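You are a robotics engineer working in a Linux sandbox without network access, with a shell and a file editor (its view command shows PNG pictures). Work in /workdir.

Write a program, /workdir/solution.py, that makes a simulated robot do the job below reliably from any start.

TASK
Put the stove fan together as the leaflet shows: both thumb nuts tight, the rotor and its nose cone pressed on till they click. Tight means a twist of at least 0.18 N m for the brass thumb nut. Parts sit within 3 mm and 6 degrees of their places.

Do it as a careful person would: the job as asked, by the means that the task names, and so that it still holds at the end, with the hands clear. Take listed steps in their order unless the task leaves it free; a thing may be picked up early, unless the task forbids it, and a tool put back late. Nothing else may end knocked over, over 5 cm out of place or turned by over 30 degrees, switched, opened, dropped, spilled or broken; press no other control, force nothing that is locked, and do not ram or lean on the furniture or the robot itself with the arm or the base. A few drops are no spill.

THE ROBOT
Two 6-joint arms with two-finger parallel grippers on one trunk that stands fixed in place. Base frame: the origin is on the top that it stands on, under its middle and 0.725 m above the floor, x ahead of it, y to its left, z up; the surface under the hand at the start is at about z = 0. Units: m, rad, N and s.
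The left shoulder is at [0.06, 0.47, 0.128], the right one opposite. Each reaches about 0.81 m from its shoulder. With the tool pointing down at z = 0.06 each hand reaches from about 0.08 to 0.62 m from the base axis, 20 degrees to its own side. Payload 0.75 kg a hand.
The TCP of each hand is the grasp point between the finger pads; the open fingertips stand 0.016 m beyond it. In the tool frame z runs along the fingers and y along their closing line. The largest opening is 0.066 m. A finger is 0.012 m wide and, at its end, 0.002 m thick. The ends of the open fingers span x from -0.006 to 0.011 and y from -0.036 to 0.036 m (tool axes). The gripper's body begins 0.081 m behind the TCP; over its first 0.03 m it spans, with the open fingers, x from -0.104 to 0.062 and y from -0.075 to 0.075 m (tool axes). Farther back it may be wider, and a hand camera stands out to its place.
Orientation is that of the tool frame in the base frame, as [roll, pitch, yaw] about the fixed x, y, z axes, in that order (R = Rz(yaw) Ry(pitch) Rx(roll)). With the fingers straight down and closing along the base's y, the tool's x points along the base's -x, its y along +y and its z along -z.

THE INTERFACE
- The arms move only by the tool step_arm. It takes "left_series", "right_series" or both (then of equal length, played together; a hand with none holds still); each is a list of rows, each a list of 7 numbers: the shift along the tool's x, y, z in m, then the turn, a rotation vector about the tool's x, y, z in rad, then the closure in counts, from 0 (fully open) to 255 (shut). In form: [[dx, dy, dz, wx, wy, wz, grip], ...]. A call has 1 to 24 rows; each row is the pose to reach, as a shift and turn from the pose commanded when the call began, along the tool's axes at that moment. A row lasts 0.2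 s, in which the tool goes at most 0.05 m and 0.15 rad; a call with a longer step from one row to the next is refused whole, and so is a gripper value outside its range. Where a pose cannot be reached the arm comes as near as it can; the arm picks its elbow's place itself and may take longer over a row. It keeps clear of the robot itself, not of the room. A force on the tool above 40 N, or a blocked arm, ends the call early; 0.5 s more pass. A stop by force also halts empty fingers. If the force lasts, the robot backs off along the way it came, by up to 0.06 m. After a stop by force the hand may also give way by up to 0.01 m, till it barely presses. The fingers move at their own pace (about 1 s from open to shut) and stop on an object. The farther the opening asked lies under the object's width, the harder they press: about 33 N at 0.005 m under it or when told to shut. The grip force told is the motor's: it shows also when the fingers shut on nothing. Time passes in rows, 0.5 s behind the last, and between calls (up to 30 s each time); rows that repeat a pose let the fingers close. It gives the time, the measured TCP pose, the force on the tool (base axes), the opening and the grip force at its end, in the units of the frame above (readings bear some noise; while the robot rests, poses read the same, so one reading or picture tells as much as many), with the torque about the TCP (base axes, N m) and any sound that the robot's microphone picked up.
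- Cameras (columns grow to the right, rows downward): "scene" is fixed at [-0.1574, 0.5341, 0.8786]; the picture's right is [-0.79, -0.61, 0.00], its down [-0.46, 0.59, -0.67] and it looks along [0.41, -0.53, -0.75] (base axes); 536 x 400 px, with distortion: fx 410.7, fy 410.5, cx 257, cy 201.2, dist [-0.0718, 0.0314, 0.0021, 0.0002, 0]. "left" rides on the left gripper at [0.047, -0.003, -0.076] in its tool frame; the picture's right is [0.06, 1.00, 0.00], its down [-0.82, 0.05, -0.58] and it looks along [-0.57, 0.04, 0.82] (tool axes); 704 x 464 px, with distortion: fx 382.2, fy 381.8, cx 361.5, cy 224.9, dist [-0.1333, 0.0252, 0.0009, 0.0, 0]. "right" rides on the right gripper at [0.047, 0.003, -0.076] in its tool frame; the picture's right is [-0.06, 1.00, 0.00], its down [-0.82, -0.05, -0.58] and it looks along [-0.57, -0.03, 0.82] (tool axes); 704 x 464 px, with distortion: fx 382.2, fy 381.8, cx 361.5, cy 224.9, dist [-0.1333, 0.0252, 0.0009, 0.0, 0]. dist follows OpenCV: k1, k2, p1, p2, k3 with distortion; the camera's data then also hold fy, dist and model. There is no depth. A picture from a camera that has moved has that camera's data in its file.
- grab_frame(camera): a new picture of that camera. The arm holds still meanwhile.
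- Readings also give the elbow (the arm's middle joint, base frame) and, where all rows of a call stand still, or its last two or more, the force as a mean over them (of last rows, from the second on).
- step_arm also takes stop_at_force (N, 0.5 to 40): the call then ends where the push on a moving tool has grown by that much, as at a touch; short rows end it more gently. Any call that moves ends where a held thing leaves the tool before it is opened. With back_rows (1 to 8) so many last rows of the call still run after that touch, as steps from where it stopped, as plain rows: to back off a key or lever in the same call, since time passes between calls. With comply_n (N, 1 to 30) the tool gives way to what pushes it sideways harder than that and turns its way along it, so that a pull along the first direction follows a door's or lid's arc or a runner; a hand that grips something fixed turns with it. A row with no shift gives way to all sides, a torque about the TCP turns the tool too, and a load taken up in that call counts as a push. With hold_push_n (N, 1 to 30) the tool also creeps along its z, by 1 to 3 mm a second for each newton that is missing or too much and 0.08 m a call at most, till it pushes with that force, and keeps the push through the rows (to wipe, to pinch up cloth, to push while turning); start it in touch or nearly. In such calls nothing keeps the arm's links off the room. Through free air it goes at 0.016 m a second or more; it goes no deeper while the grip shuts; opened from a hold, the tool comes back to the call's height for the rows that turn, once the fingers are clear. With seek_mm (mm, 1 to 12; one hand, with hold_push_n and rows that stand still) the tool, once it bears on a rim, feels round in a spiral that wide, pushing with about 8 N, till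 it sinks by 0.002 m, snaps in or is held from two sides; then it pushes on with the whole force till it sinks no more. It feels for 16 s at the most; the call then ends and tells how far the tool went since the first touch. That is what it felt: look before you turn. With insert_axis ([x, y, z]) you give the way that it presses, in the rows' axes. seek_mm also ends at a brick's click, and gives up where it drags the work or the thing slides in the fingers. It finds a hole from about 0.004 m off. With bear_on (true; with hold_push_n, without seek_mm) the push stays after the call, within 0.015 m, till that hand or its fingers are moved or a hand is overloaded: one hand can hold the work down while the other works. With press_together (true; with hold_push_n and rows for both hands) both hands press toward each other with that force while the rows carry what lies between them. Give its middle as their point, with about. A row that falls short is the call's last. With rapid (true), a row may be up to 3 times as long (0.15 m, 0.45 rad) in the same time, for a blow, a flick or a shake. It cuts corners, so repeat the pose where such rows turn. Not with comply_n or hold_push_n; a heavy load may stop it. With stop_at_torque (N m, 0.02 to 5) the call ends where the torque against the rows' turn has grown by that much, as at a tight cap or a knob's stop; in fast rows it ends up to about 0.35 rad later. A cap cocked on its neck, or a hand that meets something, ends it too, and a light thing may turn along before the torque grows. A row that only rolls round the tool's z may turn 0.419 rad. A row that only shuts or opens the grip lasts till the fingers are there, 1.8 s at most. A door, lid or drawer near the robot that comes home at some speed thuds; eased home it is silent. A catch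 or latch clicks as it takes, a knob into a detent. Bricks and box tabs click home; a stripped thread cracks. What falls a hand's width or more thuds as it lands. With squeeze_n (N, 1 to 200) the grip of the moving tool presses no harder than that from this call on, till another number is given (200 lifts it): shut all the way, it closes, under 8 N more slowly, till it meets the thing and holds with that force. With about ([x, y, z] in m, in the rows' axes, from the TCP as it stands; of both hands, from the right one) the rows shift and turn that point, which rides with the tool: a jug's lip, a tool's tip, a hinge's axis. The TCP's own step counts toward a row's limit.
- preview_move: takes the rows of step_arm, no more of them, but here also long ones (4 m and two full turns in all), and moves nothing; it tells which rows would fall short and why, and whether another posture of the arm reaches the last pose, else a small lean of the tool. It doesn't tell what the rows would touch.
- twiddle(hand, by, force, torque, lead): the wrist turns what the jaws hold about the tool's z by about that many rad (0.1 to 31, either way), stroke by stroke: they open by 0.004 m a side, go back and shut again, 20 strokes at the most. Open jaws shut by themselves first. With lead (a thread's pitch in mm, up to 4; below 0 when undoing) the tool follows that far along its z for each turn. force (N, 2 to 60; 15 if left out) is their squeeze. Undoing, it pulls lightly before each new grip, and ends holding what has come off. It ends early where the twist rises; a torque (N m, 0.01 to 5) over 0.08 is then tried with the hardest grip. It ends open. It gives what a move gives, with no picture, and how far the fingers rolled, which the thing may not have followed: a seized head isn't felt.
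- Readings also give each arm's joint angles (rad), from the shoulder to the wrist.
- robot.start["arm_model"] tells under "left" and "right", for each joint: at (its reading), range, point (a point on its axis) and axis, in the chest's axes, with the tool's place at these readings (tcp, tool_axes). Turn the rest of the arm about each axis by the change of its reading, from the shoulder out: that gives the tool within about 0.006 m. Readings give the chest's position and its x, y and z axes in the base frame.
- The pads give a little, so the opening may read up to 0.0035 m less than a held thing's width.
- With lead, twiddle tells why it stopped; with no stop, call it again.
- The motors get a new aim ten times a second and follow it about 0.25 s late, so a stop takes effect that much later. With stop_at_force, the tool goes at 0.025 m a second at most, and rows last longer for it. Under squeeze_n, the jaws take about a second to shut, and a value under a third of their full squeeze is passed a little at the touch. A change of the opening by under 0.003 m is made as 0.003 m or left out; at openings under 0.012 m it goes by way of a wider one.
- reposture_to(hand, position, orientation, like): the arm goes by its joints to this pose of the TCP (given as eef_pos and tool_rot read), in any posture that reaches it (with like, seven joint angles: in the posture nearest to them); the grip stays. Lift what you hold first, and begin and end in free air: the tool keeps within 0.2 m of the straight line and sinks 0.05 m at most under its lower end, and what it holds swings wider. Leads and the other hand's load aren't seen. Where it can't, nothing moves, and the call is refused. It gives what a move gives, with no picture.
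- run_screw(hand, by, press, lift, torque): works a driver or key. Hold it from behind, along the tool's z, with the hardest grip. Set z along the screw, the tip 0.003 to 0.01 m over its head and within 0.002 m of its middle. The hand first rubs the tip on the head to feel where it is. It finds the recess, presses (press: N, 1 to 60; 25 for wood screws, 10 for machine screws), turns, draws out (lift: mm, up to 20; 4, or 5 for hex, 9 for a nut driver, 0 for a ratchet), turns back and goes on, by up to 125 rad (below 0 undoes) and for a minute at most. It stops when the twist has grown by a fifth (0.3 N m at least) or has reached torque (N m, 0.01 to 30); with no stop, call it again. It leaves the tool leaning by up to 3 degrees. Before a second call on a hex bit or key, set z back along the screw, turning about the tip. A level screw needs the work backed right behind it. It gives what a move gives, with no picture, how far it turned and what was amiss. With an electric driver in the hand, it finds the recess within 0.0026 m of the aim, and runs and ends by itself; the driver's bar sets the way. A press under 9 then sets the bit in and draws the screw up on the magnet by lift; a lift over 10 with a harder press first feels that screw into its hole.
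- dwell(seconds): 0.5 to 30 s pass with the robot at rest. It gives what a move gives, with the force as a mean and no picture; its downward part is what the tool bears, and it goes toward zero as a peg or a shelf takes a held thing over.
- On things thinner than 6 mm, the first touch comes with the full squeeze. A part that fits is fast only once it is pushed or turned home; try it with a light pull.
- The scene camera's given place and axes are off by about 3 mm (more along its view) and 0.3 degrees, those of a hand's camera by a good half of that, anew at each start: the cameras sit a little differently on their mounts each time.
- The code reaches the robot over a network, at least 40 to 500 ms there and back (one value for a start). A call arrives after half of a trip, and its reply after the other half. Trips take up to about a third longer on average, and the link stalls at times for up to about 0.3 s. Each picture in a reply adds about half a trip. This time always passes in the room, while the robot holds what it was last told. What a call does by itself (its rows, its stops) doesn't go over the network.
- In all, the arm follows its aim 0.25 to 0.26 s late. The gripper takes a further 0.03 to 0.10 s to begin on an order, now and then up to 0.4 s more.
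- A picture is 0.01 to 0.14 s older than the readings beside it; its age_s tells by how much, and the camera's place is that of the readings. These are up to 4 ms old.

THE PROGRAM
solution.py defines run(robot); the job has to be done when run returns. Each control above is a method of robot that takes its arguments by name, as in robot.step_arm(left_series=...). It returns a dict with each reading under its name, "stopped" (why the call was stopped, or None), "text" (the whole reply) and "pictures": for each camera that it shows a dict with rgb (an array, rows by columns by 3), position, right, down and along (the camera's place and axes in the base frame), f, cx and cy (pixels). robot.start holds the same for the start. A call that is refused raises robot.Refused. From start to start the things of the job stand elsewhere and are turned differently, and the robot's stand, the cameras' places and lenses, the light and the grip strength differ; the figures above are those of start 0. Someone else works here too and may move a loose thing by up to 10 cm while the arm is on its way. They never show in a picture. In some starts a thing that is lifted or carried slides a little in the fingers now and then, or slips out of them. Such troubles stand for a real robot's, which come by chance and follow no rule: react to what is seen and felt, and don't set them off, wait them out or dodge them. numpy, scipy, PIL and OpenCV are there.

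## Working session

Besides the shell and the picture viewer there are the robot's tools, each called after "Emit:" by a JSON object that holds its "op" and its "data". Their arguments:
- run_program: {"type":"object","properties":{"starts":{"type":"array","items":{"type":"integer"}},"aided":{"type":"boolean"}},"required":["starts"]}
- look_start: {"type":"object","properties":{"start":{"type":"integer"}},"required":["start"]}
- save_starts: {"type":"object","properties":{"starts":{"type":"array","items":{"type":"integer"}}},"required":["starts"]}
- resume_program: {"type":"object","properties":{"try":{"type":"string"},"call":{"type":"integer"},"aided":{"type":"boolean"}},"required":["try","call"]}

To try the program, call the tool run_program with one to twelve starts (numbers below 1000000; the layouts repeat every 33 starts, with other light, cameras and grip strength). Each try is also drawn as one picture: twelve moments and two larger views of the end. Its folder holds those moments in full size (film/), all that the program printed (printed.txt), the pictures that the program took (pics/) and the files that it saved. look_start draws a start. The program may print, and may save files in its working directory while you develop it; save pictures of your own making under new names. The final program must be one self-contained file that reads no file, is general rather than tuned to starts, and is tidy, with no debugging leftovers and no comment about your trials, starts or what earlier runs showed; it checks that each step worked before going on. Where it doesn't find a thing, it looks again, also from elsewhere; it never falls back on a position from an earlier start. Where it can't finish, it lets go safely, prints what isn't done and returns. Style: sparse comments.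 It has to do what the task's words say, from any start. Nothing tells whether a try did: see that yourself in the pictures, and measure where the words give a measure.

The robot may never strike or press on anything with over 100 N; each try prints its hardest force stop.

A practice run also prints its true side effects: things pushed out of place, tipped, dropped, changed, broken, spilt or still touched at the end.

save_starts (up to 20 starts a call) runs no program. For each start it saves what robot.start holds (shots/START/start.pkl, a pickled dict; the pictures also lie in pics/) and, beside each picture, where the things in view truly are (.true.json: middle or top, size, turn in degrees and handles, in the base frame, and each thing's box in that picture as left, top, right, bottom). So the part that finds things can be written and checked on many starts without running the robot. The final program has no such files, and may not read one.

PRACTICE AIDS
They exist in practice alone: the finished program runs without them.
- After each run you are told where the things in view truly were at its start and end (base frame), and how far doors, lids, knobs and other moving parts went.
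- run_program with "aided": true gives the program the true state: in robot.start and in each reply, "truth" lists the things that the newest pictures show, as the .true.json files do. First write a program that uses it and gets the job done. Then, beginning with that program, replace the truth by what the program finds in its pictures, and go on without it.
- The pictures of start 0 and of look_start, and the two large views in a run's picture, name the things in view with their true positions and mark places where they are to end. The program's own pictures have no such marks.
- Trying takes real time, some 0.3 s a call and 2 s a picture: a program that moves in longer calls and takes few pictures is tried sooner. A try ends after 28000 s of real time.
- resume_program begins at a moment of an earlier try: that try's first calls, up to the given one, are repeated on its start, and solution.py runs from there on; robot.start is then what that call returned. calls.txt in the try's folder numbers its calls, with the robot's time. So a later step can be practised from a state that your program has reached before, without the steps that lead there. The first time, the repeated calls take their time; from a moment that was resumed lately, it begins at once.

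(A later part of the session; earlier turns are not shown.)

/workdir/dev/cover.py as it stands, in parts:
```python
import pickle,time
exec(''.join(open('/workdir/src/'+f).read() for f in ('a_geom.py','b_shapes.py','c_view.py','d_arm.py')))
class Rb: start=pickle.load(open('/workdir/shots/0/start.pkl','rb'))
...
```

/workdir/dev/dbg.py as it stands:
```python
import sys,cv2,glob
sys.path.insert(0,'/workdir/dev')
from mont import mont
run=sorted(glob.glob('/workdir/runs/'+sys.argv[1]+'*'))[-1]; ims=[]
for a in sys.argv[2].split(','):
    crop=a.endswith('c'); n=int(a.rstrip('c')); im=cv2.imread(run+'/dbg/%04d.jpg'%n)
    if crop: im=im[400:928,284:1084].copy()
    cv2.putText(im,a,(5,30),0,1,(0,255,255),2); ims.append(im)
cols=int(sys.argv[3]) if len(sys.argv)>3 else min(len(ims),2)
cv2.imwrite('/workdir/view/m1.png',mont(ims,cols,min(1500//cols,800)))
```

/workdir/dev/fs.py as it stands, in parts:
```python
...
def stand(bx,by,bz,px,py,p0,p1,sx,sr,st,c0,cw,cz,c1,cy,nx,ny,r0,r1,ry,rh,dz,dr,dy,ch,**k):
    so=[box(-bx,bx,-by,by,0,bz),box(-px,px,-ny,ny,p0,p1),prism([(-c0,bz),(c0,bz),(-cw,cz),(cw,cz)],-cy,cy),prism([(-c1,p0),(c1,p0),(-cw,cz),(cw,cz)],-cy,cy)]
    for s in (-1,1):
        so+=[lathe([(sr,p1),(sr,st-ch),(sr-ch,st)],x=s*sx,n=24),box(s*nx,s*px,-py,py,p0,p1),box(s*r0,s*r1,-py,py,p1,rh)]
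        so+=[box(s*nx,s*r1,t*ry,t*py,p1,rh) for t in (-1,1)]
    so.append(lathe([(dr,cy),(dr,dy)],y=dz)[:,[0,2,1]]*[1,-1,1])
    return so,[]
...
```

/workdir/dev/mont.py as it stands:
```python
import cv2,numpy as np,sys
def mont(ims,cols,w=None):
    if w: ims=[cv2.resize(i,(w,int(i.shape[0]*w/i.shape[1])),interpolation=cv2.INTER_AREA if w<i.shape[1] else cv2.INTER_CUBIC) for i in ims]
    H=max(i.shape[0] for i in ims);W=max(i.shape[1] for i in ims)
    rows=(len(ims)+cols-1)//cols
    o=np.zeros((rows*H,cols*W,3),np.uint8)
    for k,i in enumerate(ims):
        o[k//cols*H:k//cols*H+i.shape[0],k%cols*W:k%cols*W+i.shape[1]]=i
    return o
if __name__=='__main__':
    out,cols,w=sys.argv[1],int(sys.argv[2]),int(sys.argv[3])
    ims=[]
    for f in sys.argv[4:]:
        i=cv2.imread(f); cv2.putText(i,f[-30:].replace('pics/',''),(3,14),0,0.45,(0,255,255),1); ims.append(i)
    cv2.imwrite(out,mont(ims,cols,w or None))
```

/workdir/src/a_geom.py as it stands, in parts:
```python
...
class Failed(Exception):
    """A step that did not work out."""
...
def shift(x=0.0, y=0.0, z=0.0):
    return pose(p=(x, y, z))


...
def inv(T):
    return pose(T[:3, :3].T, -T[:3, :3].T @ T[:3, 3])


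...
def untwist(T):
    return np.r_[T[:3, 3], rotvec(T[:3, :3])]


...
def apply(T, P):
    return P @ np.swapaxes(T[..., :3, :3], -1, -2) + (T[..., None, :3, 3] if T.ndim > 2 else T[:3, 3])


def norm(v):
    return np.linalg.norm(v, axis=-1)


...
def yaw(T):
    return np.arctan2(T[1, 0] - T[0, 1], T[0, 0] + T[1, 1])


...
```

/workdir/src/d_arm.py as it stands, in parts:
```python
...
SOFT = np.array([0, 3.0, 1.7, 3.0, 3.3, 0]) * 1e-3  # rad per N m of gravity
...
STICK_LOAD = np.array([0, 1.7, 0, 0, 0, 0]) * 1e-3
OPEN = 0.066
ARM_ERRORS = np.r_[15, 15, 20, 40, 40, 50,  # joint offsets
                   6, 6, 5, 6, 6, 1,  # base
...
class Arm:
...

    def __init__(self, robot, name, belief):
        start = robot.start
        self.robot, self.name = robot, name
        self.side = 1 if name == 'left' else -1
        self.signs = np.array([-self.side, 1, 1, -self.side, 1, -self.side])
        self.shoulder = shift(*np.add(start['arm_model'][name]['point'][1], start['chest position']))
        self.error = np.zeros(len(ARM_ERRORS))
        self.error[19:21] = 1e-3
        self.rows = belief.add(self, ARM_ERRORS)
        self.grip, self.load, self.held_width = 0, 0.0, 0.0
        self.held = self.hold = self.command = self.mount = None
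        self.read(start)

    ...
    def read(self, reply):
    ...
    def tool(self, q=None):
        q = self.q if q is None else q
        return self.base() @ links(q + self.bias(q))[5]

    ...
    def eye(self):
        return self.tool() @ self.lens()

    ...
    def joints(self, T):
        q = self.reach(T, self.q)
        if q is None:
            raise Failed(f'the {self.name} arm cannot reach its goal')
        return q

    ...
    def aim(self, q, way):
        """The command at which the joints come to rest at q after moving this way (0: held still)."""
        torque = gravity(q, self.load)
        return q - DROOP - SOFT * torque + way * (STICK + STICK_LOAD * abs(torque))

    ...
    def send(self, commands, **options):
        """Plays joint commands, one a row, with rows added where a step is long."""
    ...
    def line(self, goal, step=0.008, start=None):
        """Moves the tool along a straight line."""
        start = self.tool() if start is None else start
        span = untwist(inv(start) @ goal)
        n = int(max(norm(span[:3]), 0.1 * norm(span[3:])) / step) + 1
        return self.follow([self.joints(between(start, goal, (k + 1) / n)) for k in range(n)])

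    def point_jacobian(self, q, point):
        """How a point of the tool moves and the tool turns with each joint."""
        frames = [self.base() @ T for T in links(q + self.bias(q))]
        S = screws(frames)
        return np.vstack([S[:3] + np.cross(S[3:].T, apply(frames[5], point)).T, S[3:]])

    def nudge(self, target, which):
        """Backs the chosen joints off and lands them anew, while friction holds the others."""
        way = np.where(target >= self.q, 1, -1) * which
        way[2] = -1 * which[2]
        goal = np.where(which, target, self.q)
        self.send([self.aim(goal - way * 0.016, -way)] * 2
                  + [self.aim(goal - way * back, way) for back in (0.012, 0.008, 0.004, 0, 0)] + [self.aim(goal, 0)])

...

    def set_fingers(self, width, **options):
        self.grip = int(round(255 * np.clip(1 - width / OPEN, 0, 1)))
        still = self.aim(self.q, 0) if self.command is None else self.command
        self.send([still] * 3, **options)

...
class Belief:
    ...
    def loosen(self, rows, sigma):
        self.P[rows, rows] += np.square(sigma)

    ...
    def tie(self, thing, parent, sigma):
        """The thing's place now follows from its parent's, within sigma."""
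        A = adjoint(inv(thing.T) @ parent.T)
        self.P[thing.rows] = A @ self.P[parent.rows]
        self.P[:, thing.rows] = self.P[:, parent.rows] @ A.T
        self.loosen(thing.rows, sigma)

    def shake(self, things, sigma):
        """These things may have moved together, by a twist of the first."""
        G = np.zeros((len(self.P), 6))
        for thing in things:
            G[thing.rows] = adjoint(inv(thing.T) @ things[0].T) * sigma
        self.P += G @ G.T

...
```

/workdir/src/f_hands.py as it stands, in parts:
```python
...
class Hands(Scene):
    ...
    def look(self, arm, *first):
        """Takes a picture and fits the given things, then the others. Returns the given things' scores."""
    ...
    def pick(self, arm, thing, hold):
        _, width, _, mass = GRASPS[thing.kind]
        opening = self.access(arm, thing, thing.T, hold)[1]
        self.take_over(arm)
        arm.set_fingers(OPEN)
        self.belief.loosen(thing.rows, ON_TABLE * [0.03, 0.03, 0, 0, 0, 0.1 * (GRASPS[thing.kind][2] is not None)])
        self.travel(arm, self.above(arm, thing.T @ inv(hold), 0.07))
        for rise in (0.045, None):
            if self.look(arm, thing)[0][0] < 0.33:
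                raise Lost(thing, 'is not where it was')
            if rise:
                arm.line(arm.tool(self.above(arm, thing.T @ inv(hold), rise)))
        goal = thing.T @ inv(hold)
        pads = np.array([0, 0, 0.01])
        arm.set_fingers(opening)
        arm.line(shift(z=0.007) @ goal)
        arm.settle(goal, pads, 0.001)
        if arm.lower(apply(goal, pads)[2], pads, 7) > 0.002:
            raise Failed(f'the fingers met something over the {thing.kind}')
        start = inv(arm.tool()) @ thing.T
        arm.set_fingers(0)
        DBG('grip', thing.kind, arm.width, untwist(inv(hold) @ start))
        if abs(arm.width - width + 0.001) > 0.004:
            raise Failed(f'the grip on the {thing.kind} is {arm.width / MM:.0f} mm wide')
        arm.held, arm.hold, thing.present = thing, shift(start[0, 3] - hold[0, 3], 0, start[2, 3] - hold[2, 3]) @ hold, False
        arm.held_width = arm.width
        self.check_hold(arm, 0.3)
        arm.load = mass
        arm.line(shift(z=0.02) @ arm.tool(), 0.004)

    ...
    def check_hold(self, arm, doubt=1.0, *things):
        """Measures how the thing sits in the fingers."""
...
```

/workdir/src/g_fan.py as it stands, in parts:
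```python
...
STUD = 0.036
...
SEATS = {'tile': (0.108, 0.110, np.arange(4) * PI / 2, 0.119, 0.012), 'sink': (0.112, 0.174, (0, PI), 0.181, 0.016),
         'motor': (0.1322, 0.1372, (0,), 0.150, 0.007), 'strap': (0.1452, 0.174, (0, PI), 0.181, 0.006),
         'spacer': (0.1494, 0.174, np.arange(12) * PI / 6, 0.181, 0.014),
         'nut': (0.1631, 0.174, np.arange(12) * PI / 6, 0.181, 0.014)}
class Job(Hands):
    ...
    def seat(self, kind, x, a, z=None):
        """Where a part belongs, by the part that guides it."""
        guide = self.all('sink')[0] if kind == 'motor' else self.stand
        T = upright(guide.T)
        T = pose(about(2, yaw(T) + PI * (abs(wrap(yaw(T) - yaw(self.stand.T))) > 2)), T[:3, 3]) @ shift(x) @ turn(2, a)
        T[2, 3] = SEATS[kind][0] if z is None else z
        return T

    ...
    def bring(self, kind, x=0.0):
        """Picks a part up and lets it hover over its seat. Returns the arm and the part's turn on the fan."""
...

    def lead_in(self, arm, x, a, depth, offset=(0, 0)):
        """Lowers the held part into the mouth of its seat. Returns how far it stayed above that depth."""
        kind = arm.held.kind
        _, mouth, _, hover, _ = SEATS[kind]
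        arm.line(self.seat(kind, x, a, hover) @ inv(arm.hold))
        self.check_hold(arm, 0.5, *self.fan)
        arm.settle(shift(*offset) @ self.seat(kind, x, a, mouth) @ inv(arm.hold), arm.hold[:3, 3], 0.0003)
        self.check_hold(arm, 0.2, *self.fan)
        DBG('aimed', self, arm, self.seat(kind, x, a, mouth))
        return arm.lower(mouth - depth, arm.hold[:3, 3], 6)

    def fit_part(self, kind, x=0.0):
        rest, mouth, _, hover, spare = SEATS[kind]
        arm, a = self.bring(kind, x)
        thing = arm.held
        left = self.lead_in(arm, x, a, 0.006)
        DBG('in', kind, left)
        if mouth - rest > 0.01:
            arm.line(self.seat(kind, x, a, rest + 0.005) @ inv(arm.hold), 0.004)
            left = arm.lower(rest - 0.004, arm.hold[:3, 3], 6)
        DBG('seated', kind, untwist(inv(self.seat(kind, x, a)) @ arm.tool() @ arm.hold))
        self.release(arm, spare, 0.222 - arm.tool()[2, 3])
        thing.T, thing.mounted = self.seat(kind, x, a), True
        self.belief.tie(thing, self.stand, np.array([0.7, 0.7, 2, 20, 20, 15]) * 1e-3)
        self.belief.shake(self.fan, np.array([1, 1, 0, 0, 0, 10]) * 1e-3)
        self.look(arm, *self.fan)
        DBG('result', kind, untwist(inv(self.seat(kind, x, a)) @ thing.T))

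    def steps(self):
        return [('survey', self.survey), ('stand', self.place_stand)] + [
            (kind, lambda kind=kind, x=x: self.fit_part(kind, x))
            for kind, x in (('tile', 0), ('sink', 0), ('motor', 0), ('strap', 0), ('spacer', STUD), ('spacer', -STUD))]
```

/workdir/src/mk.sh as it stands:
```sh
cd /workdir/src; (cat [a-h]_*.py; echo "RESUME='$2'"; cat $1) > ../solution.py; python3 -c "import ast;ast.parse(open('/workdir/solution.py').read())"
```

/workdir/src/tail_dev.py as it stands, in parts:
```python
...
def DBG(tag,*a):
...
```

```bash
cd /workdir; grep -v -e cand runs/015_start12/printed.txt | awk '/lower/{l=l" "$3"/"$4; next} {if(l!=""){print "     lower"l; l=""} print}' | cut -c1-130 | head -190
```

```text
===== 0 survey call 0
 42 dial [np.float32(-2.1150022), np.float64(0.0)]
===== 1 stand call 42
 42 site [200.   0.] ['sink']
45 look left sink 0.86/0.7
47 look left sink 0.81/0.7
   49 settle [-0.3  1.9  0.  13.1  4.2  0.2] [  0.5 -10.3  -4.6   0.1  15.5   0.3]
   50 settle [-0.1  1.   0.   9.6  3.   0.2] [ 0.5 -9.8 -5.   0.1 12.   0.3]
   51 settle [-0.   1.1  0.   9.7  3.  -1.7] [ 0.7 -9.8 -5.   0.2 12.1  2.3]
   52 settle [ 0.6  1.5  0.  11.3  3.6 -4. ] [  2.4 -10.1  -5.7   0.1  14.    6.3]
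   53 settle [ 0.2 -0.7  0.   2.8  5.3 -1.5] [ 2.1 -9.8 -7.3 -5.   7.2  6.3]
     lower 5.9/-3.5 2.2/-0.9 0.7/-0.8 0.7/0.7 0.2/1.6
 58 grip sink 39.6 [ 0.3  2.  -0.2  1.  -3.   2.4]
59 hold sink 0.78 [-1.1  0.7 -2.5 -9.  -0.9  0.6] w 39.6
62 hold sink 0.75 [-0.   0.  -0.  -1.4 -3.  -0.4] w 39.6
     lower 10.8/-3.0 7.3/-4.1 5.2/0.7 4.6/5.7
72 look left sink 0.86/0.7
77 look right stand 0.68/0.8
79 look right stand 0.75/0.8
   81 settle [ -0.2  -0.   -0.  -23.2   6.4   1. ] [  1.9  -5.8 -20.2  -2.6  29.1   1.8]
     lower 7.9/-3.2 4.6/1.8 1.4/2.8 -1.3/-1.2
 85 grip stand 35.9 [-3.   1.3  1.3 10.1 26.8  1.1]
86 hold stand 0.58 [ 2.7 -0.6  0.2  5.3  4.5 -1.2] w 35.9
89 hold stand 0.83 [  0.1   0.   -0.9   3.4 -31.2   0.1] w 35.9
     lower 11.5/-4.7 6.0/1.1 6.1/10.5
98 look right stand 0.75/0.8
===== 2 tile call 98
103 look left stand 0.81/0.8
105 look left stand 0.72/0.8
109 look left tile 0.88/1.0
111 look left tile 0.83/1.0
   113 settle [-1.5  1.5  0.  14.9 17.4 -1.8] [  0.5 -14.6 -10.5  -0.2  26.3   2.5]
   114 settle [ 1.8 -0.7  0.   0.8  1.4 -3.2] [  2.1 -14.9  -8.6  -0.4   4.4   5.5]
   115 settle [ 0.4  0.8  0.   4.2  3.  -6.6] [  1.7 -14.   -3.4   1.5   6.2   7.5]
     lower 5.8/-3.2 2.2/-0.1 -0.8/-3.4
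 118 grip tile 38.8 [-1.1  0.4  0.8 -1.9  8.8  6.9]
119 hold tile 0.93 [-0.2  0.5 -0.   3.5 -8.9 -0. ] w 38.8
124 hold tile 0.94 [-0.  -0.   0.2  2.6 -3.8 -0.3] w 38.8
126 hold tile 0.80 [-0.   0.1 -0.2  1.7  7.9  0.7] w 38.8
   126 settle [-1.5  0.   0.  11.9 14.6 -0.1] [  1.5  -2.8 -18.2 -10.5  22.8   2.9]
   127 settle [-0.8 -1.1  0.  -6.9  9.4 -2. ] [  2.4  -9.7  -0.2 -11.   -3.8   5.8]
   128 settle [ 0.4  0.3  0.   0.4  5.1 -2.1] [ 3.  -9.8 -1.3 -4.8  2.4  5.8]
   129 settle [-0.6  0.6  0.   1.6 11.5 -0.8] [  3.6 -10.   -2.  -10.5   5.7   5.8]
   130 settle [-1.4 -1.3  0.  -4.1  0.9 -7.2] [-2.7 -9.1 -0.6 -2.1 -3.4  4.8]
   131 settle [-0.7 -0.   0.   0.6 -2.9 -3.8] [-2.7 -9.5  1.7  3.  -0.9  0.8]
   132 settle [ 0.2  0.2  0.   0.7 -8.9 -3. ] [-3.1 -9.4  3.3  8.8 -3.3 -1.2]
   133 settle [ 0.  -0.9  0.  -4.4 -1.4  0.8] [-0.5 -9.4  0.6  0.  -4.9 -1.2]
   134 settle [-0.5  0.2  0.   0.4  2.   1.4] [-0.1 -9.6  1.1 -1.8  0.6 -1.2]
   135 settle [-0.6 -0.1  0.  -1.   1.7  1.2] [-0.3 -9.9  1.3 -1.9 -1.  -1.2]
   136 settle [ 0.   0.1  0.  -1.3 -2.4  0.3] [-0.7 -9.7  3.2  1.9 -3.3 -1.2]
137 hold tile 0.76 [ 0.  -0.  -0.   0.7  0.8  0.2] w 38.8
137 aimed [-0.2  0.2  3.7 -3.8  9.9  2.2]
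     lower 9.7/-4.0 4.0/0.5 4.1/3.7 4.1/10.2
 140 in tile 4.1
 140 seated tile [-0.  -0.3  0.1  0.  -4.3  0.4]
146 look left stand 0.74/0.6 tile 0.99/1.0
 146 result tile [-0.3  0.5  1.1 -8.3  1.  -0.8]
===== 3 sink call 146
149 look left stand 0.75/0.6 tile 0.98/0.8
151 look left stand 0.72/0.6 tile 0.98/0.8
155 look left sink 0.85/0.7
157 look left sink 0.82/0.8
   159 settle [ 0.2  1.3  0.  25.3  5.3  2.1] [ -0.3 -12.8 -15.5   4.6  29.6  -5.4]
   160 settle [ 1.3 -0.1  0.   3.4 -2.5 -2.1] [  1.6 -12.3  -4.    4.6   3.4   0.6]
   161 settle [ 0.9 -0.3  0.   2.4  0.2  0.9] [  2.  -12.4  -4.1   0.8   3.4   0.6]
     lower 4.7/-2.9 2.1/1.0 -0.5/-2.2
 164 grip sink 39.6 [-0.5  0.5  0.5 -4.1  0.8 -1.6]
165 hold sink 0.77 [ 0.   0.5 -0.2 -4.3 -2.2  0.8] w 39.6
171 hold sink 0.74 [-0.  -0.1  0.4 -4.4 -4.9 -0. ] w 39.6
173 hold sink 0.73 [-0.  -0.   0.  -0.6  0.3  0.3] w 39.6
   173 settle [-1.2 -1.2  0.  13.2  6.8 -0.4] [ -1.8  13.2 -32.4  -2.7  27.5  -1.9]
   174 settle [-0.9 -0.8  0.  -1.6  4.4 -0.5] [-0.2 12.3 -3.7 -4.7  1.2 -0.3]
   175 settle [-0.3  1.6  0.   7.8  4.9 -0.7] [ 1.4 12.7 -2.8 -2.5 10.   1.7]
   176 settle [-0.3  1.8  0.   8.3  6.8 -0.1] [ 2.3 12.4 -3.5 -4.1 11.4  1.7]
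   177 settle [-0.8  0.7  0.   3.6  6.8 -1.1] [ 1.4 12.5 -2.4 -5.5  6.4  1.7]
   178 settle [0.2 0.6 0.  2.6 3.3 1.7] [ 1.8 13.1 -1.7 -2.4  4.1 -0.3]
   179 settle [0.1 0.6 0.  1.6 4.8 0. ] [ 2.3 13.4 -1.2 -4.1  3.4  1.7]
   180 settle [-0.3  0.6  0.   2.9  3.3 -1.3] [ 0.8 13.4 -1.3 -2.4  4.3  1.7]
   181 settle [-0.3  0.1  0.   1.2  5.  -0.8] [ 1.5 13.5 -2.8 -4.5  3.7  1.7]
   182 settle [-0.3  1.6  0.   4.6  7.3 -1.6] [ 2.9 12.7  1.3 -5.7  6.1  3.7]
   183 settle [-0.3  0.5  0.   0.7  8.1 -1.6] [ 3.1 13.3 -1.1 -7.6  3.5  3.7]
   184 settle [-0.5  1.1  0.   3.3  8.9 -1.7] [ 3.1 12.9 -0.6 -7.6  6.1  3.7]
   185 settle [-0.3  0.   0.  -0.2  7.9 -1.8] [ 2.9 13.9 -2.9 -7.7  3.3  3.7]
   186 settle [-0.5  0.7  0.   1.6  8.4 -1.8] [ 2.9 12.7 -0.5 -7.7  4.3  3.7]
   187 settle [-1.   1.2  0.   4.7  9.  -2.7] [ 2.  13.  -1.1 -7.3  7.6  3.7]
   188 settle [-0.1 -0.2  0.  -2.2  4.7 -2.4] [ 2.  12.8 -0.3 -5.2 -0.6  3.7]
189 hold sink 0.74 [ 0.  -0.  -0.   1.4 -8.1  0.2] w 39.6
189 aimed [ 0.3  0.9 -6.4 -8.4 -0.  -0.7]
     lower -0.4/-4.2
 189 in sink -0.4
     lower 6.6/-4.2 4.5/2.1 4.5/9.3
 192 seated sink [  1.5  -0.5   0.5 -12.7  -6.1  -3.5]
198 look left stand 0.76/0.3 sink 0.85/0.7 tile 0.00/0.0
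 198 result sink [ 0.7 -0.5  1.1  9.9 18.1 -2.1]
===== 4 motor call 198
201 look left stand 0.82/0.6 sink 0.78/0.9 tile 0.00/0.0
203 look left stand 0.83/0.3 sink 0.82/0.9 tile 0.00/0.0
207 look left motor 0.55/1.0
209 look left motor 0.66/1.0
   211 settle [-2.   1.8  0.   8.6  4.2 -4.2] [-1.6 -9.1  5.9  1.7  6.6  2.3]
   212 settle [-0.6 -0.1  0.  -0.9 -2.8 -5.1] [-1.5 -9.5  7.3  1.7 -5.8  3.3]
     lower 3.1/-4.4 3.0/-0.0 2.5/3.7 0.5/4.6 -3.7/-1.4
 217 grip motor 27.0 [-0.7 -0.1  3.7 -3.7 -0.2  5.4]
218 hold motor 0.80 [-1.8  0.2  0.4  0.4 24.1  7.8] w 27.0
223 hold motor 0.76 [-0.2  0.7  1.  -0.4 -6.2 -7.1] w 27.0
225 hold motor 0.77 [ 0.1 -0.1 -0.2 -1.3 -1.1 -2.9] w 27.0
   225 settle [ 0.3  0.9  0.  24.7  5.3  4.2] [  0.1  -5.9 -33.9   2.1  38.5  -4.3]
   226 settle [ 1.5 -0.7  0.  -0.7 -4.2  2. ] [ 0.6 -3.6 -4.6  3.9 -0.1 -1.4]
   227 settle [ 0.8  1.   0.   4.6 -2.5  1.8] [ 0.4 -3.9 -0.7  3.8  3.9 -1.4]
   228 settle [0.4 0.3 0.  0.  0.4 2.5] [ 1.1 -3.4  0.6 -0.3 -0.1 -1.4]
   229 settle [ 0.5  0.3  0.  -0.2  1.1  3. ] [ 1.6 -3.3  0.6 -1.1 -0.1 -1.4]
   230 settle [ 0.7  0.6  0.   2.2 -1.   2.3] [ 1.  -3.4 -0.4  1.6  2.  -1.4]
   231 settle [ 0.9  0.1  0.   0.6 -3.6  1.4] [ 0.  -3.3 -0.5  3.6 -0.2 -1.4]
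   232 settle [ 0.9  0.2  0.   1.4 -5.2  0.7] [-0.7 -3.3 -0.3  5.4 -0.1 -1.4]
   233 settle [ 1.2 -0.2  0.   3.3 -5.6  0.5] [-0.8 -3.3 -6.3  6.3  4.  -1.4]
   234 settle [ 0.5 -1.   0.   2.3 -3.3 -0.1] [-1.4 -3.8 -9.6  3.8  5.  -1.4]
   235 settle [-0.1  1.4  0.   6.7  0.4  1.2] [-0.1 -3.4 -0.6  1.6  6.8 -1.4]
   236 settle [ 0.7  0.4  0.   3.1 -5.3  0.3] [-1.1 -4.  -0.9  6.   1.8 -1.4]
   237 settle [ 0.3  0.2  0.   1.5 -3.7  0.3] [-1.1 -3.6  0.   4.   0.4 -1.4]
   238 settle [ 0.4  0.4  0.   3.3 -5.  -0.3] [-1.6 -4.1 -0.7  5.7  2.  -1.4]
   239 settle [ 0.3  0.8  0.   5.8 -4.2 -0.3] [-1.6 -4.1 -2.4  5.8  5.3 -1.4]
   240 settle [ 0.3  1.   0.   7.7 -4.6 -0.7] [-2.  -3.4 -3.7  6.7  7.6 -1.4]
   241 settle [ 0.2  0.5  0.   4.8 -4.5 -0.5] [-1.9 -3.5 -2.2  5.7  4.2 -1.4]
   242 settle [ 0.3  1.4  0.   8.2 -4.6 -0.4] [-1.7 -3.4 -1.9  6.8  7.4 -1.4]
   243 settle [ 0.7  0.6  0.   5.  -5.6 -0.1] [-1.4 -3.5 -2.3  6.9  4.1 -1.4]
   244 settle [ 0.1  1.   0.   5.3 -2.5 -0.8] [-1.1 -3.7 -0.8  3.9  4.7 -0.4]
   245 settle [ 0.3  1.1  0.   6.2 -4.2 -1.2] [-1.5 -3.9 -0.6  5.8  5.  -0.4]
   246 settle [ 0.3  0.7  0.   3.1 -2.6 -0.2] [-0.6 -3.4  0.6  3.4  2.  -0.4]
   247 settle [ 0.1  0.7  0.   2.6 -0.8  0.3] [-0.1 -3.5  0.6  1.6  2.1 -0.4]
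   248 settle [ 0.3 -0.   0.  -1.1 -0.2  0.9] [ 0.5 -3.7  1.  -0.2 -1.5 -0.4]
249 hold motor 0.76 [ 0.   0.  -0.  -0.8 -1.8 -0.5] w 27.0
249 aimed [ 0.1  0.5  1.3 -4.5 -1.8  2.9]
     lower 7.3/-4.0 5.3/3.2 4.0/9.3
 251 in motor 4.0
 251 seated motor [0.2 0.2 3.  1.3 0.2 1. ]
257 look left stand 0.81/0.3 sink 0.84/0.8 motor 0.53/0.9 tile 0.00/0.0
 257 result motor [-0.2 -1.3  2.4 19.  -5.1 -3.5]
===== 5 strap call 257
260 look left stand 0.82/0.6 sink 0.81/0.7 motor 0.58/1.0 tile 0.00/0.0
262 look left stand 0.82/0.3 sink 0.83/0.8 motor 0.50/1.0 tile 0.00/0.0
268 look left strap 0.75/1.0
270 look left strap 0.74/1.0
   272 settle [ 0.3  4.1  0.  23.4  0.3  0.8] [  1.3 -22.1  -2.8  -3.1  24.1   2.6]
   273 settle [-0.  -0.9  0.  -0.5  2.3  1. ] [  1.6 -22.2  -2.8  -3.    0.1   2.6]
     lower 7.7/-2.9 4.0/-1.9 1.6/0.8 -0.6/-2.1
 277 grip strap 34.3 [ 0.5 -1.4  0.6 -2.2  0.2  2.8]
278 hold strap 0.70 [ -0.1   0.6  -0.2  -4.9 -16.8   1.5] w 34.3
284 hold strap 0.83 [-0.7 -0.1  0.8  1.4 28.8 -1.3] w 34.3
286 hold strap 0.84 [-0.   0.   0.   0.5  2.4 -0.1] w 34.3
   286 settle [ 0.6  0.1  0.  16.7  4.8  3. ] [  1.1   6.6 -31.2   0.3  29.8  -2. ]
   287 settle [ 1.4 -0.5  0.  -2.2 -1.1  0.8] [ 2.3 -7.2 -2.5  0.4 -1.4  1.5]
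   288 settle [0.1 1.  0.  2.6 3.6 0.1] [ 1.9 -7.6  0.8 -2.8  3.2  1.5]
   289 settle [-0.1 -1.5  0.  -6.8  2.5 -1.2] [ 0.8 -7.1 -0.6 -4.4 -5.6  1.5]
   290 settle [ 0.1  0.5  0.   1.4  0.9 -0.9] [ 0.7 -7.1  1.1 -0.5  1.2  1.5]
   291 settle [ 0.5 -0.3  0.  -0.3  0.2 -0.7] [ 0.9 -7.  -3.1 -0.4  1.   1.5]
   292 settle [-0.2 -0.1  0.   0.3  4.3 -2.6] [ 1.5 -7.  -3.2 -4.1  2.9  3.5]
293 hold strap 0.85 [ 0.   0.  -0.2 -2.5 -7.5  0.7] w 34.3
293 aimed [ 0.3 -0.4  4.6 15.3  0.9 -0.4]
     lower 10.6/-4.0 3.6/-1.6 2.5/3.8 -3.5/-4.8
 296 in strap -3.5
     lower 7.8/-4.0 4.4/-0.6 4.1/5.6 4.0/11.2
 300 seated strap [ -0.    1.4   0.  -11.8  -0.8  -2. ]
306 look left stand 0.83/0.3 sink 0.81/0.8 motor 0.51/0.8 strap 0.80/0.7 tile 0.00/0.0
 306 result strap [ 0.3  0.5  0.5 -4.7  7.8 -2.8]
===== 6 spacer call 306
309 look left stand 0.00/0.0 sink 0.75/0.4 motor 0.00/0.0 strap 0.87/0.4 tile 0.00/0.0
311 look left stand 0.00/0.0 sink 0.74/0.3 motor 0.00/0.0 strap 0.76/0.4 tile 0.00/0.0
316 look left spacer 0.88/1.0
318 look left spacer 0.88/1.0
   320 settle [-3.3  2.5 -0.  20.5 31.7 -2.6] [  2.  -27.2 -12.2  -1.1  37.4   5.3]
   321 settle [ 0.3 -0.1 -0.   2.   1.2 -4.7] [ -0.5 -26.9  -2.3   1.3   2.    3.3]
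     lower 6.0/-2.2 5.1/3.1 4.0/2.3 2.7/0.7 1.3/0.7 0.1/0.1
 327 grip spacer 13.3 [-1.   0.2 -0.1  0.5  2.1  0.9]
328 hold spacer 0.85 [ -0.8   0.5  -0.9  -0.5 -19.9   0.2] w 13.3
333 hold spacer 0.85 [ 0.   0.   0.   0.5 -9.9  0. ] w 13.3
335 hold spacer 0.75 [  0.6  -0.1  -0.5   0.2 -30.5  -0. ] w 13.3
   335 settle [ -1.9  -2.7   0.   10.4 -23.5  -0.3] [-16.3  -1.6 -20.1  25.7   9.3 -12.5]
   336 settle [-1.6  1.3  0.   8.9  5.7  9.3] [ -1.1  -7.8  -2.3  -2.3  10.6 -11.3]
   337 settle [-0.2 -0.9  0.  -2.8 -2.7  0.2] [-1.6 -7.8 -0.4  1.5 -3.5 -1.3]
   338 settle [ 0.1  0.5  0.   2.5 -5.7  2.3] [-2.1 -8.1  3.6  6.3 -1.4 -3.3]
   339 settle [ 0.  -0.1  0.  -1.3 -7.   2. ] [-2.6 -8.3  6.3  6.1 -6.5 -3.3]
340 hold spacer 0.73 [ 0.2 -0.  -0.1  0.  -5.9 -0. ] w 13.0
340 aimed [ -0.7   0.1   2.1 -11.7  -9.7   3.5]
     lower 8.1/-4.1 0.1/-2.1
 341 in spacer 0.1
     lower 8.7/-4.1 5.1/0.8 4.8/4.1 4.6/7.8 4.5/12.0
 346 seated spacer [-0.6 -0.4  0.5 17.6  0.7 -4.1]
352 look left stand 0.00/0.0 sink 0.77/0.4 motor 0.59/0.4 strap 0.76/0.4 spacer 0.82/0.7 tile 0.00/0.0
 352 result spacer [ 0.1 -0.3  1.   6.6  1.6  0. ]
===== 7 spacer call 352
```

View /workdir/runs/015_start12/film.png

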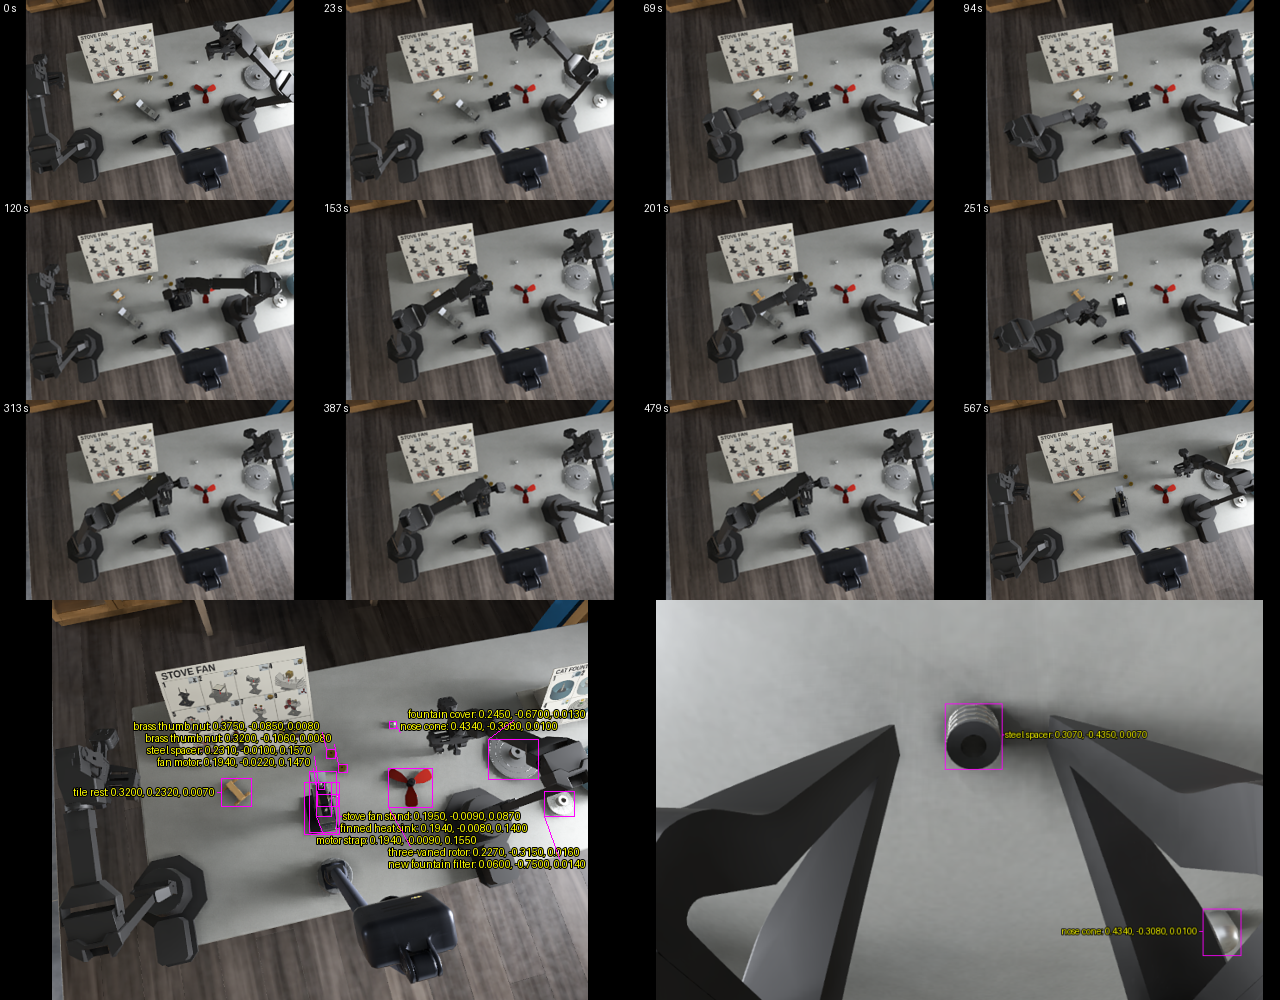

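```bash
cd /workdir; python3 dev/dbg.py 015 209c,249,257,352 2
```

```text
(no output)
```

View /workdir/view/m1.png

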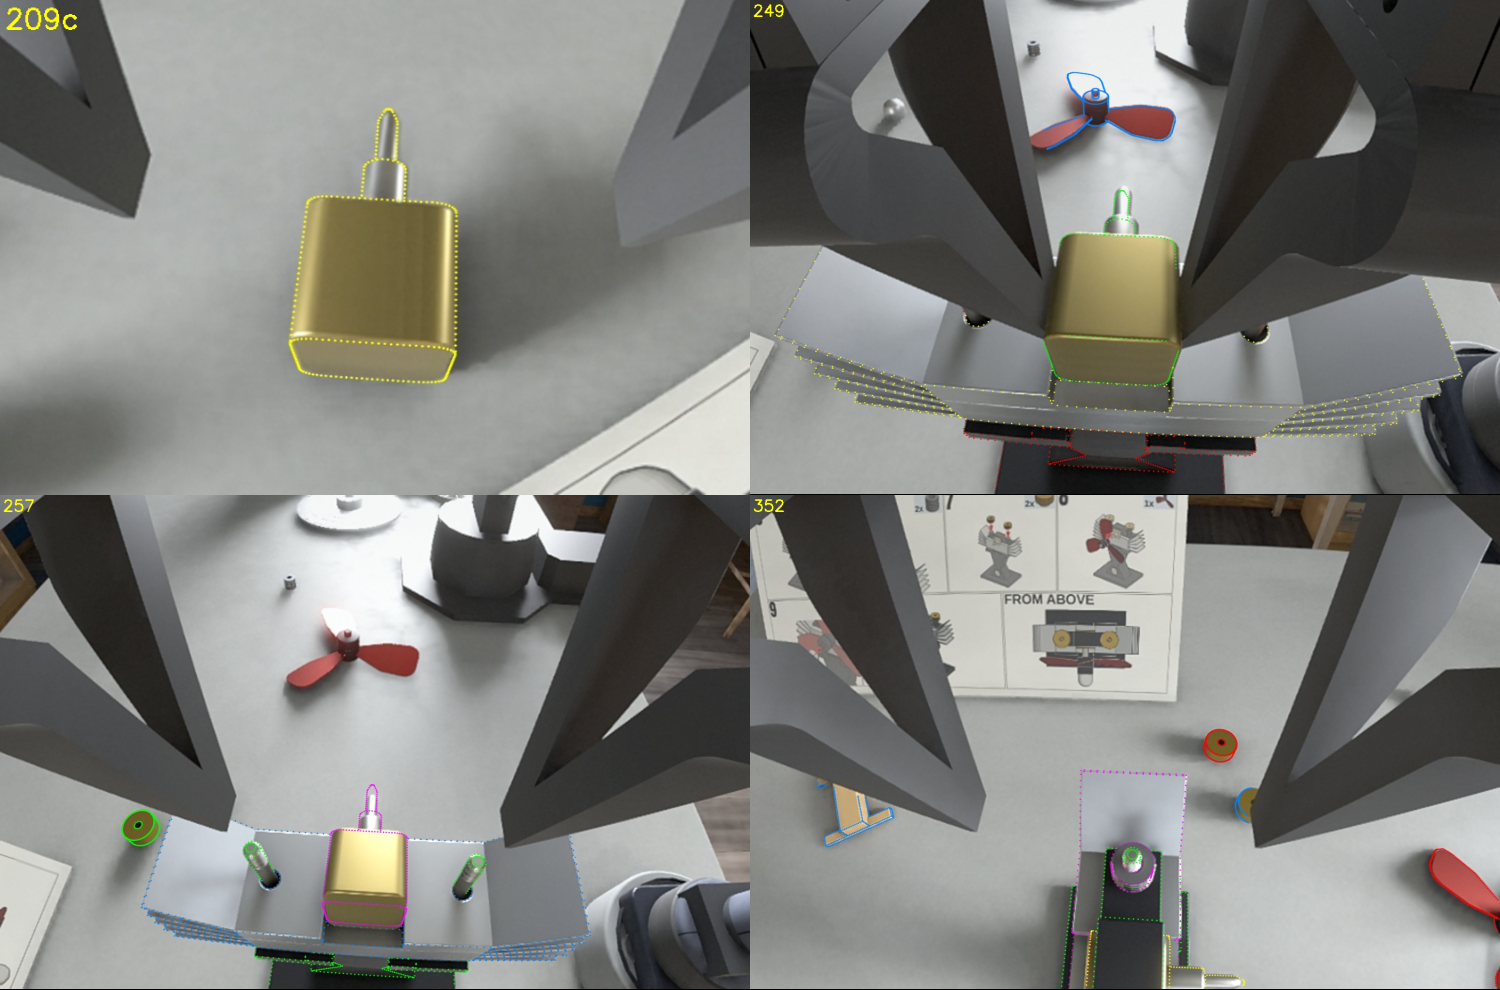

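```bash
cd /workdir/src; cat > ../dev/ed.py <<'EOF'
def sub(f,a,b,n=1):
    f='/workdir/src/'+f; s=open(f).read(); assert a in s,(f,a); open(f,'w').write(s.replace(a,b,n))
def cut(f,a,b,new):
    f='/workdir/src/'+f; s=open(f).read(); i=s.index(a); j=s.index(b,i+1) if b else len(s); open(f,'w').write(s[:i]+new+s[j:])
EOF
cd ../dev; python3 - <<'EOF'
from ed import *
cut('d_arm.py','    def nudge(','    def set_fingers','''    def hover(self, goal, point, rise):
        """The posture from which the shoulder alone lowers a point of the tool by `rise` to its goal."""
        q = self.joints(goal)
        return q + SHOULDER * rise / self.point_jacobian(q, point)[2, 1]

    def nudge(self, target, which):
        """Backs the chosen joints off and lands them anew, always from the same side, while friction holds the others."""
        way = np.array([1, -1, -1, 1, 1, 1]) * which
        goal = np.where(which, target - self.trim, self.q)
        self.send([self.aim(goal - way * 0.016, -way)] * 2
                  + [self.aim(goal - way * back, way) for back in (0.012, 0.008, 0.004, 0, 0)] + [self.aim(goal, 0)])
        self.trim = self.trim + 0.4 * which * np.clip(self.q - target, -0.01, 0.01)

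    def settle(self, goal, point, within, lean=0.02):
        """Sets the joints so that lowering the shoulder alone will bring a point of the tool to its goal."""
        ideal = self.joints(goal)
        J = self.point_jacobian(ideal, point)
        rise, J = J[2], J - np.outer(J[:, 1], J[2]) / J[2, 1]
        for _ in range(20):
            off = self.q - ideal
            miss = J @ off
            DBG('settle', miss, off, rise @ off)
            if norm(miss[:2]) < within and norm(miss[3:5]) < lean and abs(miss[5]) < 15 * within:
                return
            target, which = ideal.copy(), abs(off) > np.array([0.005, 9, 0.008, 0.02, 0.02, 0.02])
            if rise @ off < 0.002:
                target[1], which[1] = ideal[1] + 0.006 / rise[1], True
            if not which.any():
                change = -np.linalg.solve(J[[0, 1, 5], 3:], miss[[0, 1, 5]])
                target[3:] = self.q[3:] + change
                which[3:] = abs(change) > np.array([3, 3, 10]) * within
                if not which.any() or norm((miss + J[:, 3:] @ change)[3:5]) > lean:
                    target, which = ideal, np.isin(np.arange(6), (0, 2, 3, 4)) & (abs(off) > 0.002)
            self.nudge(target, which)

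    def lower(self, height, point, push):
        """Lowers a point of the tool by the shoulder alone, pushing with about `push` N at most. Returns what is left."""
        lever = -self.point_jacobian(self.q, point)[2, 1]
        give = 0.005 + push * lever * SOFT[1]
        command = self.aim(self.q, SHOULDER)
        for _ in range(30):
            left = apply(self.tool(), point)[2] - height
            excess = command[1] - self.aim(self.q, SHOULDER)[1]
            DBG('lower', left, excess)
            if left < 0.0008 or excess > give:
                break
            step = max(min(0.8 * left / lever, give + 0.003 - excess), 0.002)
            before, command = command, self.aim(self.q, 0)
            command[1] = before[1] + step
            self.send(list(np.linspace(before, command, 2 + int(step / 0.005))[1:]) + [command])
        return left

''')
sub('d_arm.py','OPEN = 0.066\n','SHOULDER = np.eye(6)[1]\nOPEN = 0.066\n')
sub('d_arm.py','''    def __init__(self, robot, name, belief):''','''    trim = np.zeros(6)

    def __init__(self, robot, name, belief):''')
sub('f_hands.py','''        arm.line(shift(z=0.007) @ goal)
        arm.settle(goal, pads, 0.001)
''','''        arm.line(arm.tool(arm.hover(goal, pads, 0.007)))
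        arm.settle(goal, pads, 0.0012, 0.025)
''')
cut('g_fan.py','    def lead_in(','    def fit_part','''    def lead_in(self, arm, x, a, depth, offset=(0, 0)):
        """Lowers the held part into the mouth of its seat. Returns how far it stayed above that depth."""
        kind = arm.held.kind
        _, mouth, _, hover, _ = SEATS[kind]
        arm.line(arm.tool(arm.hover(self.seat(kind, x, a, mouth) @ inv(arm.hold), arm.hold[:3, 3], hover - mouth)))
        self.check_hold(arm, 0.5, *self.fan)
        arm.settle(shift(*offset) @ self.seat(kind, x, a, mouth) @ inv(arm.hold), arm.hold[:3, 3],
                   0.0003 if kind in ('tile', 'motor') else 0.0006, 0.012)
        DBG('aimed', self, arm, self.seat(kind, x, a, mouth))
        return arm.lower(mouth - depth, arm.hold[:3, 3], 5)

''')
cut('g_fan.py','    def steps(',None,'''    def screw_on(self, x):
        arm, a = self.bring('nut', x)
        left = self.lead_in(arm, x, a, 0.008)
        DBG('in', 'nut', left)
        self.check_hold(arm, 0.3, *self.fan)
        DBG('aimed', self, arm, self.seat('nut', x, a))
        thing = arm.held
        thing.T, thing.present, thing.mounted = arm.tool() @ arm.hold, True, True
        arm.held, arm.load = None, 0.0
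        self.belief.tie(thing, self.stand, np.array([0.7, 0.7, 2, 20, 20, 1]) * 1e-3)
        for k in range(8):
            reply = arm.read(arm.robot.twiddle(hand=arm.name, by=12.5, force=15, torque=0.3, lead=1.0))
            print(reply['text'])
            self.belief.loosen(thing.rows, np.array([0.3, 0.3, 2, 10, 10, 0]) * 1e-3)
            self.belief.shake(self.fan, np.array([1, 1, 0, 0, 0, 10]) * 1e-3)
            self.look(arm, *self.fan)
            DBG('nut', untwist(inv(self.seat('nut', x, a)) @ thing.T), untwist(inv(self.seat('nut', x, a)) @ arm.tool() @ arm.hold), self.stand.T[:3, 3], yaw(self.stand.T))
            if k == 3:
                break
        raise Failed('test')

    def steps(self):
        return [('survey', self.survey), ('stand', self.place_stand)] + [
            (kind, lambda kind=kind, x=x: self.fit_part(kind, x))
            for kind, x in (('tile', 0), ('sink', 0), ('motor', 0), ('strap', 0), ('spacer', STUD), ('spacer', -STUD))] + [
            ('nut', lambda x=x: self.screw_on(x)) for x in (STUD, -STUD)]
''')
EOF
cat > /workdir/dev/p.sh <<'EOF'
# p.sh RUNPREFIX [grep -v pattern]: condensed log
f=$(ls -d /workdir/runs/$1* | tail -1)
grep -v -e cand $f/printed.txt | awk '/ lower /{l=l" "$3"/"$4; next} / settle /{s++; last=$0; next} {if(s){print "     settle x"s": "last; s=0} if(l!=""){print "     lower"l; l=""} print}' | cut -c1-${2:-170}
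EOF
cd ../src; sh mk.sh tail_dev.py /workdir/runs/015_start12/ck07.pkl
```

```text
(no output)
```

Emit:
{"op": "resume_program", "data": {"try": "015_start12", "call": 352, "aided": true}}

```text
start 12: the program ran to its end; ended at 945 s after 80 calls; force stops 0; side effects: none; picture: runs/016_start12/film.png
truly, at the start (base frame, m): stove fan stand middle [0.192, -0.126, 0.087], turned -87.0 degrees; thermoelectric tile middle [0.321, 0.231, 0.016], turned -61.0 degrees; finned heat sink middle [0.184, 0.074, 0.028], turned -142.0 degrees; fan motor middle [0.375, 0.021, 0.014], turned -122.0 degrees; motor strap middle [0.03, 0.155, 0.009], turned 104.0 degrees; steel spacer middle [0.226, 0.35, 0.007], turned -153.0 degrees; steel spacer middle [0.307, -0.435, 0.007], turned -101.0 degrees; brass thumb nut middle [0.32, -0.106, 0.008], turned -92.0 degrees; brass thumb nut middle [0.375, -0.085, 0.008], turned -28.0 degrees; three-vaned rotor middle [0.227, -0.315, 0.016], turned -164.0 degrees; nose cone middle [0.434, -0.308, 0.01], turned -63.0 degrees; tile rest middle [0.321, 0.231, 0.007], turned -61.0 degrees
truly, at the end (base frame, m): stove fan stand middle [0.195, -0.018, 0.087], turned -9.0 degrees; thermoelectric tile middle [0.196, -0.018, 0.11], turned -99.0 degrees; finned heat sink middle [0.196, -0.018, 0.14], turned -8.0 degrees; fan motor middle [0.195, -0.031, 0.147], turned -8.0 degrees; motor strap middle [0.196, -0.018, 0.155], turned 172.0 degrees; steel spacer middle [0.231, -0.023, 0.157], turned -122.0 degrees; steel spacer middle [0.16, -0.013, 0.157], turned -109.0 degrees; brass thumb nut middle [0.32, -0.106, 0.008], turned -92.0 degrees; brass thumb nut middle [0.231, -0.024, 0.175], turned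 22.0 degrees; three-vaned rotor middle [0.227, -0.315, 0.016], turned -164.0 degrees; nose cone middle [0.434, -0.308, 0.01], turned -63.0 degrees; tile rest middle [0.32, 0.232, 0.007], turned -61.0 degrees; leaflet middle [0.548, 0.157, 0.118], turned -92.0 degrees
 0.4581, 0.282]
left_tool_rot: [-3.044, -0.08, 2.894]
left_force: [-0.2, -0.9, -1.2]
left_mean force: [-0.56, -0.58, -1.28]
left_ft_torque: [0.02, -0.12, 0.05]
left_width: 0.066
left_grip_force: 0.0
left_joint angles: [-0.014, -0.426, 0.0, 1.813, 0.077, 1.855, -0.241]
left_elbow: [-0.0099, 0.4689, 0.4259]
right_eef_pos: [0.2381, -0.0287, 0.1852]
right_tool_rot: [-3.096, 0.098, 1.628]
right_force: [-0.1, -1.9, -2.7]
right_mean force: [-1.52, -2.95, -3.69]
right_ft_torque: [0.21, -0.05, 0.02]
right_width: 0.0658
right_grip_force: 0.0
right_joint angles: [1.187, 0.51, 0.0, 0.986, 0.0, 1.754, 2.702]
right_elbow: [0.1341, -0.286, 0.361]
chest position: [0.0001, 0.0001, 0.1281]
chest axes: [[1.0, 0.0, 0.0], [0.0, 1.0, 0.0], [0.0, 0.0, 1.0]]
fingers rolled: 5.306
strokes: 5
430 look right stand 0.00/0.0 sink 0.32/0.7 motor 0.35/0.6 strap 0.32/0.5 nut 0.25/1.0 spacer 0.00/0.0 spacer 0.27/0.9 tile 0.00/0.0
 430 nut [-0.6  0.3  6.5  1.3 -1.   2.1] [    0.4    -6.8     1.7   -53.5   -69.1 -1507.4] [199.9 -11.4   0.1] -30.2
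   [431] fingers rolled: 3.194
   [431] strokes: 5
time_s: 944.4
left_eef_pos: [0.2654, 0.4581, 0.2821]
left_tool_rot: [-3.044, -0.08, 2.894]
left_force: [-0.9, -0.6, -0.7]
left_mean force: [-0.47, -0.51, -1.05]
left_ft_torque: [0.03, -0.11, 0.0]
left_width: 0.066
left_grip_force: 0.1
left_joint angles: [-0.014, -0.426, 0.0, 1.813, 0.077, 1.855, -0.241]
left_elbow: [-0.0099, 0.4689, 0.4259]
right_eef_pos: [0.2382, -0.0302, 0.1825]
right_tool_rot: [-3.107, 0.101, 1.43]
right_force: [-3.1, -4.3, -2.8]
right_mean force: [-1.46, -3.46, -1.46]
right_ft_torque: [0.13, -0.11, -0.01]
right_width: 0.057
right_grip_force: 0.0
right_joint angles: [1.182, 0.501, 0.0, 1.009, 0.009, 1.737, 2.896]
right_elbow: [0.1341, -0.2882, 0.3632]
chest position: [0.0001, 0.0001, 0.1281]
chest axes: [[1.0, 0.0, 0.0], [0.0, 1.0, 0.0], [0.0, 0.0, 1.0]]
fingers rolled: 3.194
strokes: 5
432 look right stand 0.44/0.3 sink 0.30/0.7 motor 0.41/0.6 strap 0.41/0.4 nut 0.23/1.0 spacer 0.00/0.0 spacer 0.43/0.5 tile 0.00/0.0
 432 nut [-0.6  0.3  6.5  1.3 -1.   2.1] [    1.5    -8.4    -1.1   -60.4   -68.4 -1705.8] [200.5 -11.2   0.1] -31.0
Traceback (most recent call last):
  File "solution.py", line 1409, in run
    try: step()
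         ~~~~^^
  File "solution.py", line 1350, in <lambda>
    ('nut', lambda x=x: self.screw_on(x)) for x in (STUD, -STUD)]
                        ~~~~~~~~~~~~~^^^
  File "solution.py", line 1344, in screw_on
    raise Failed('test')
<run_path>.Failed: test
```

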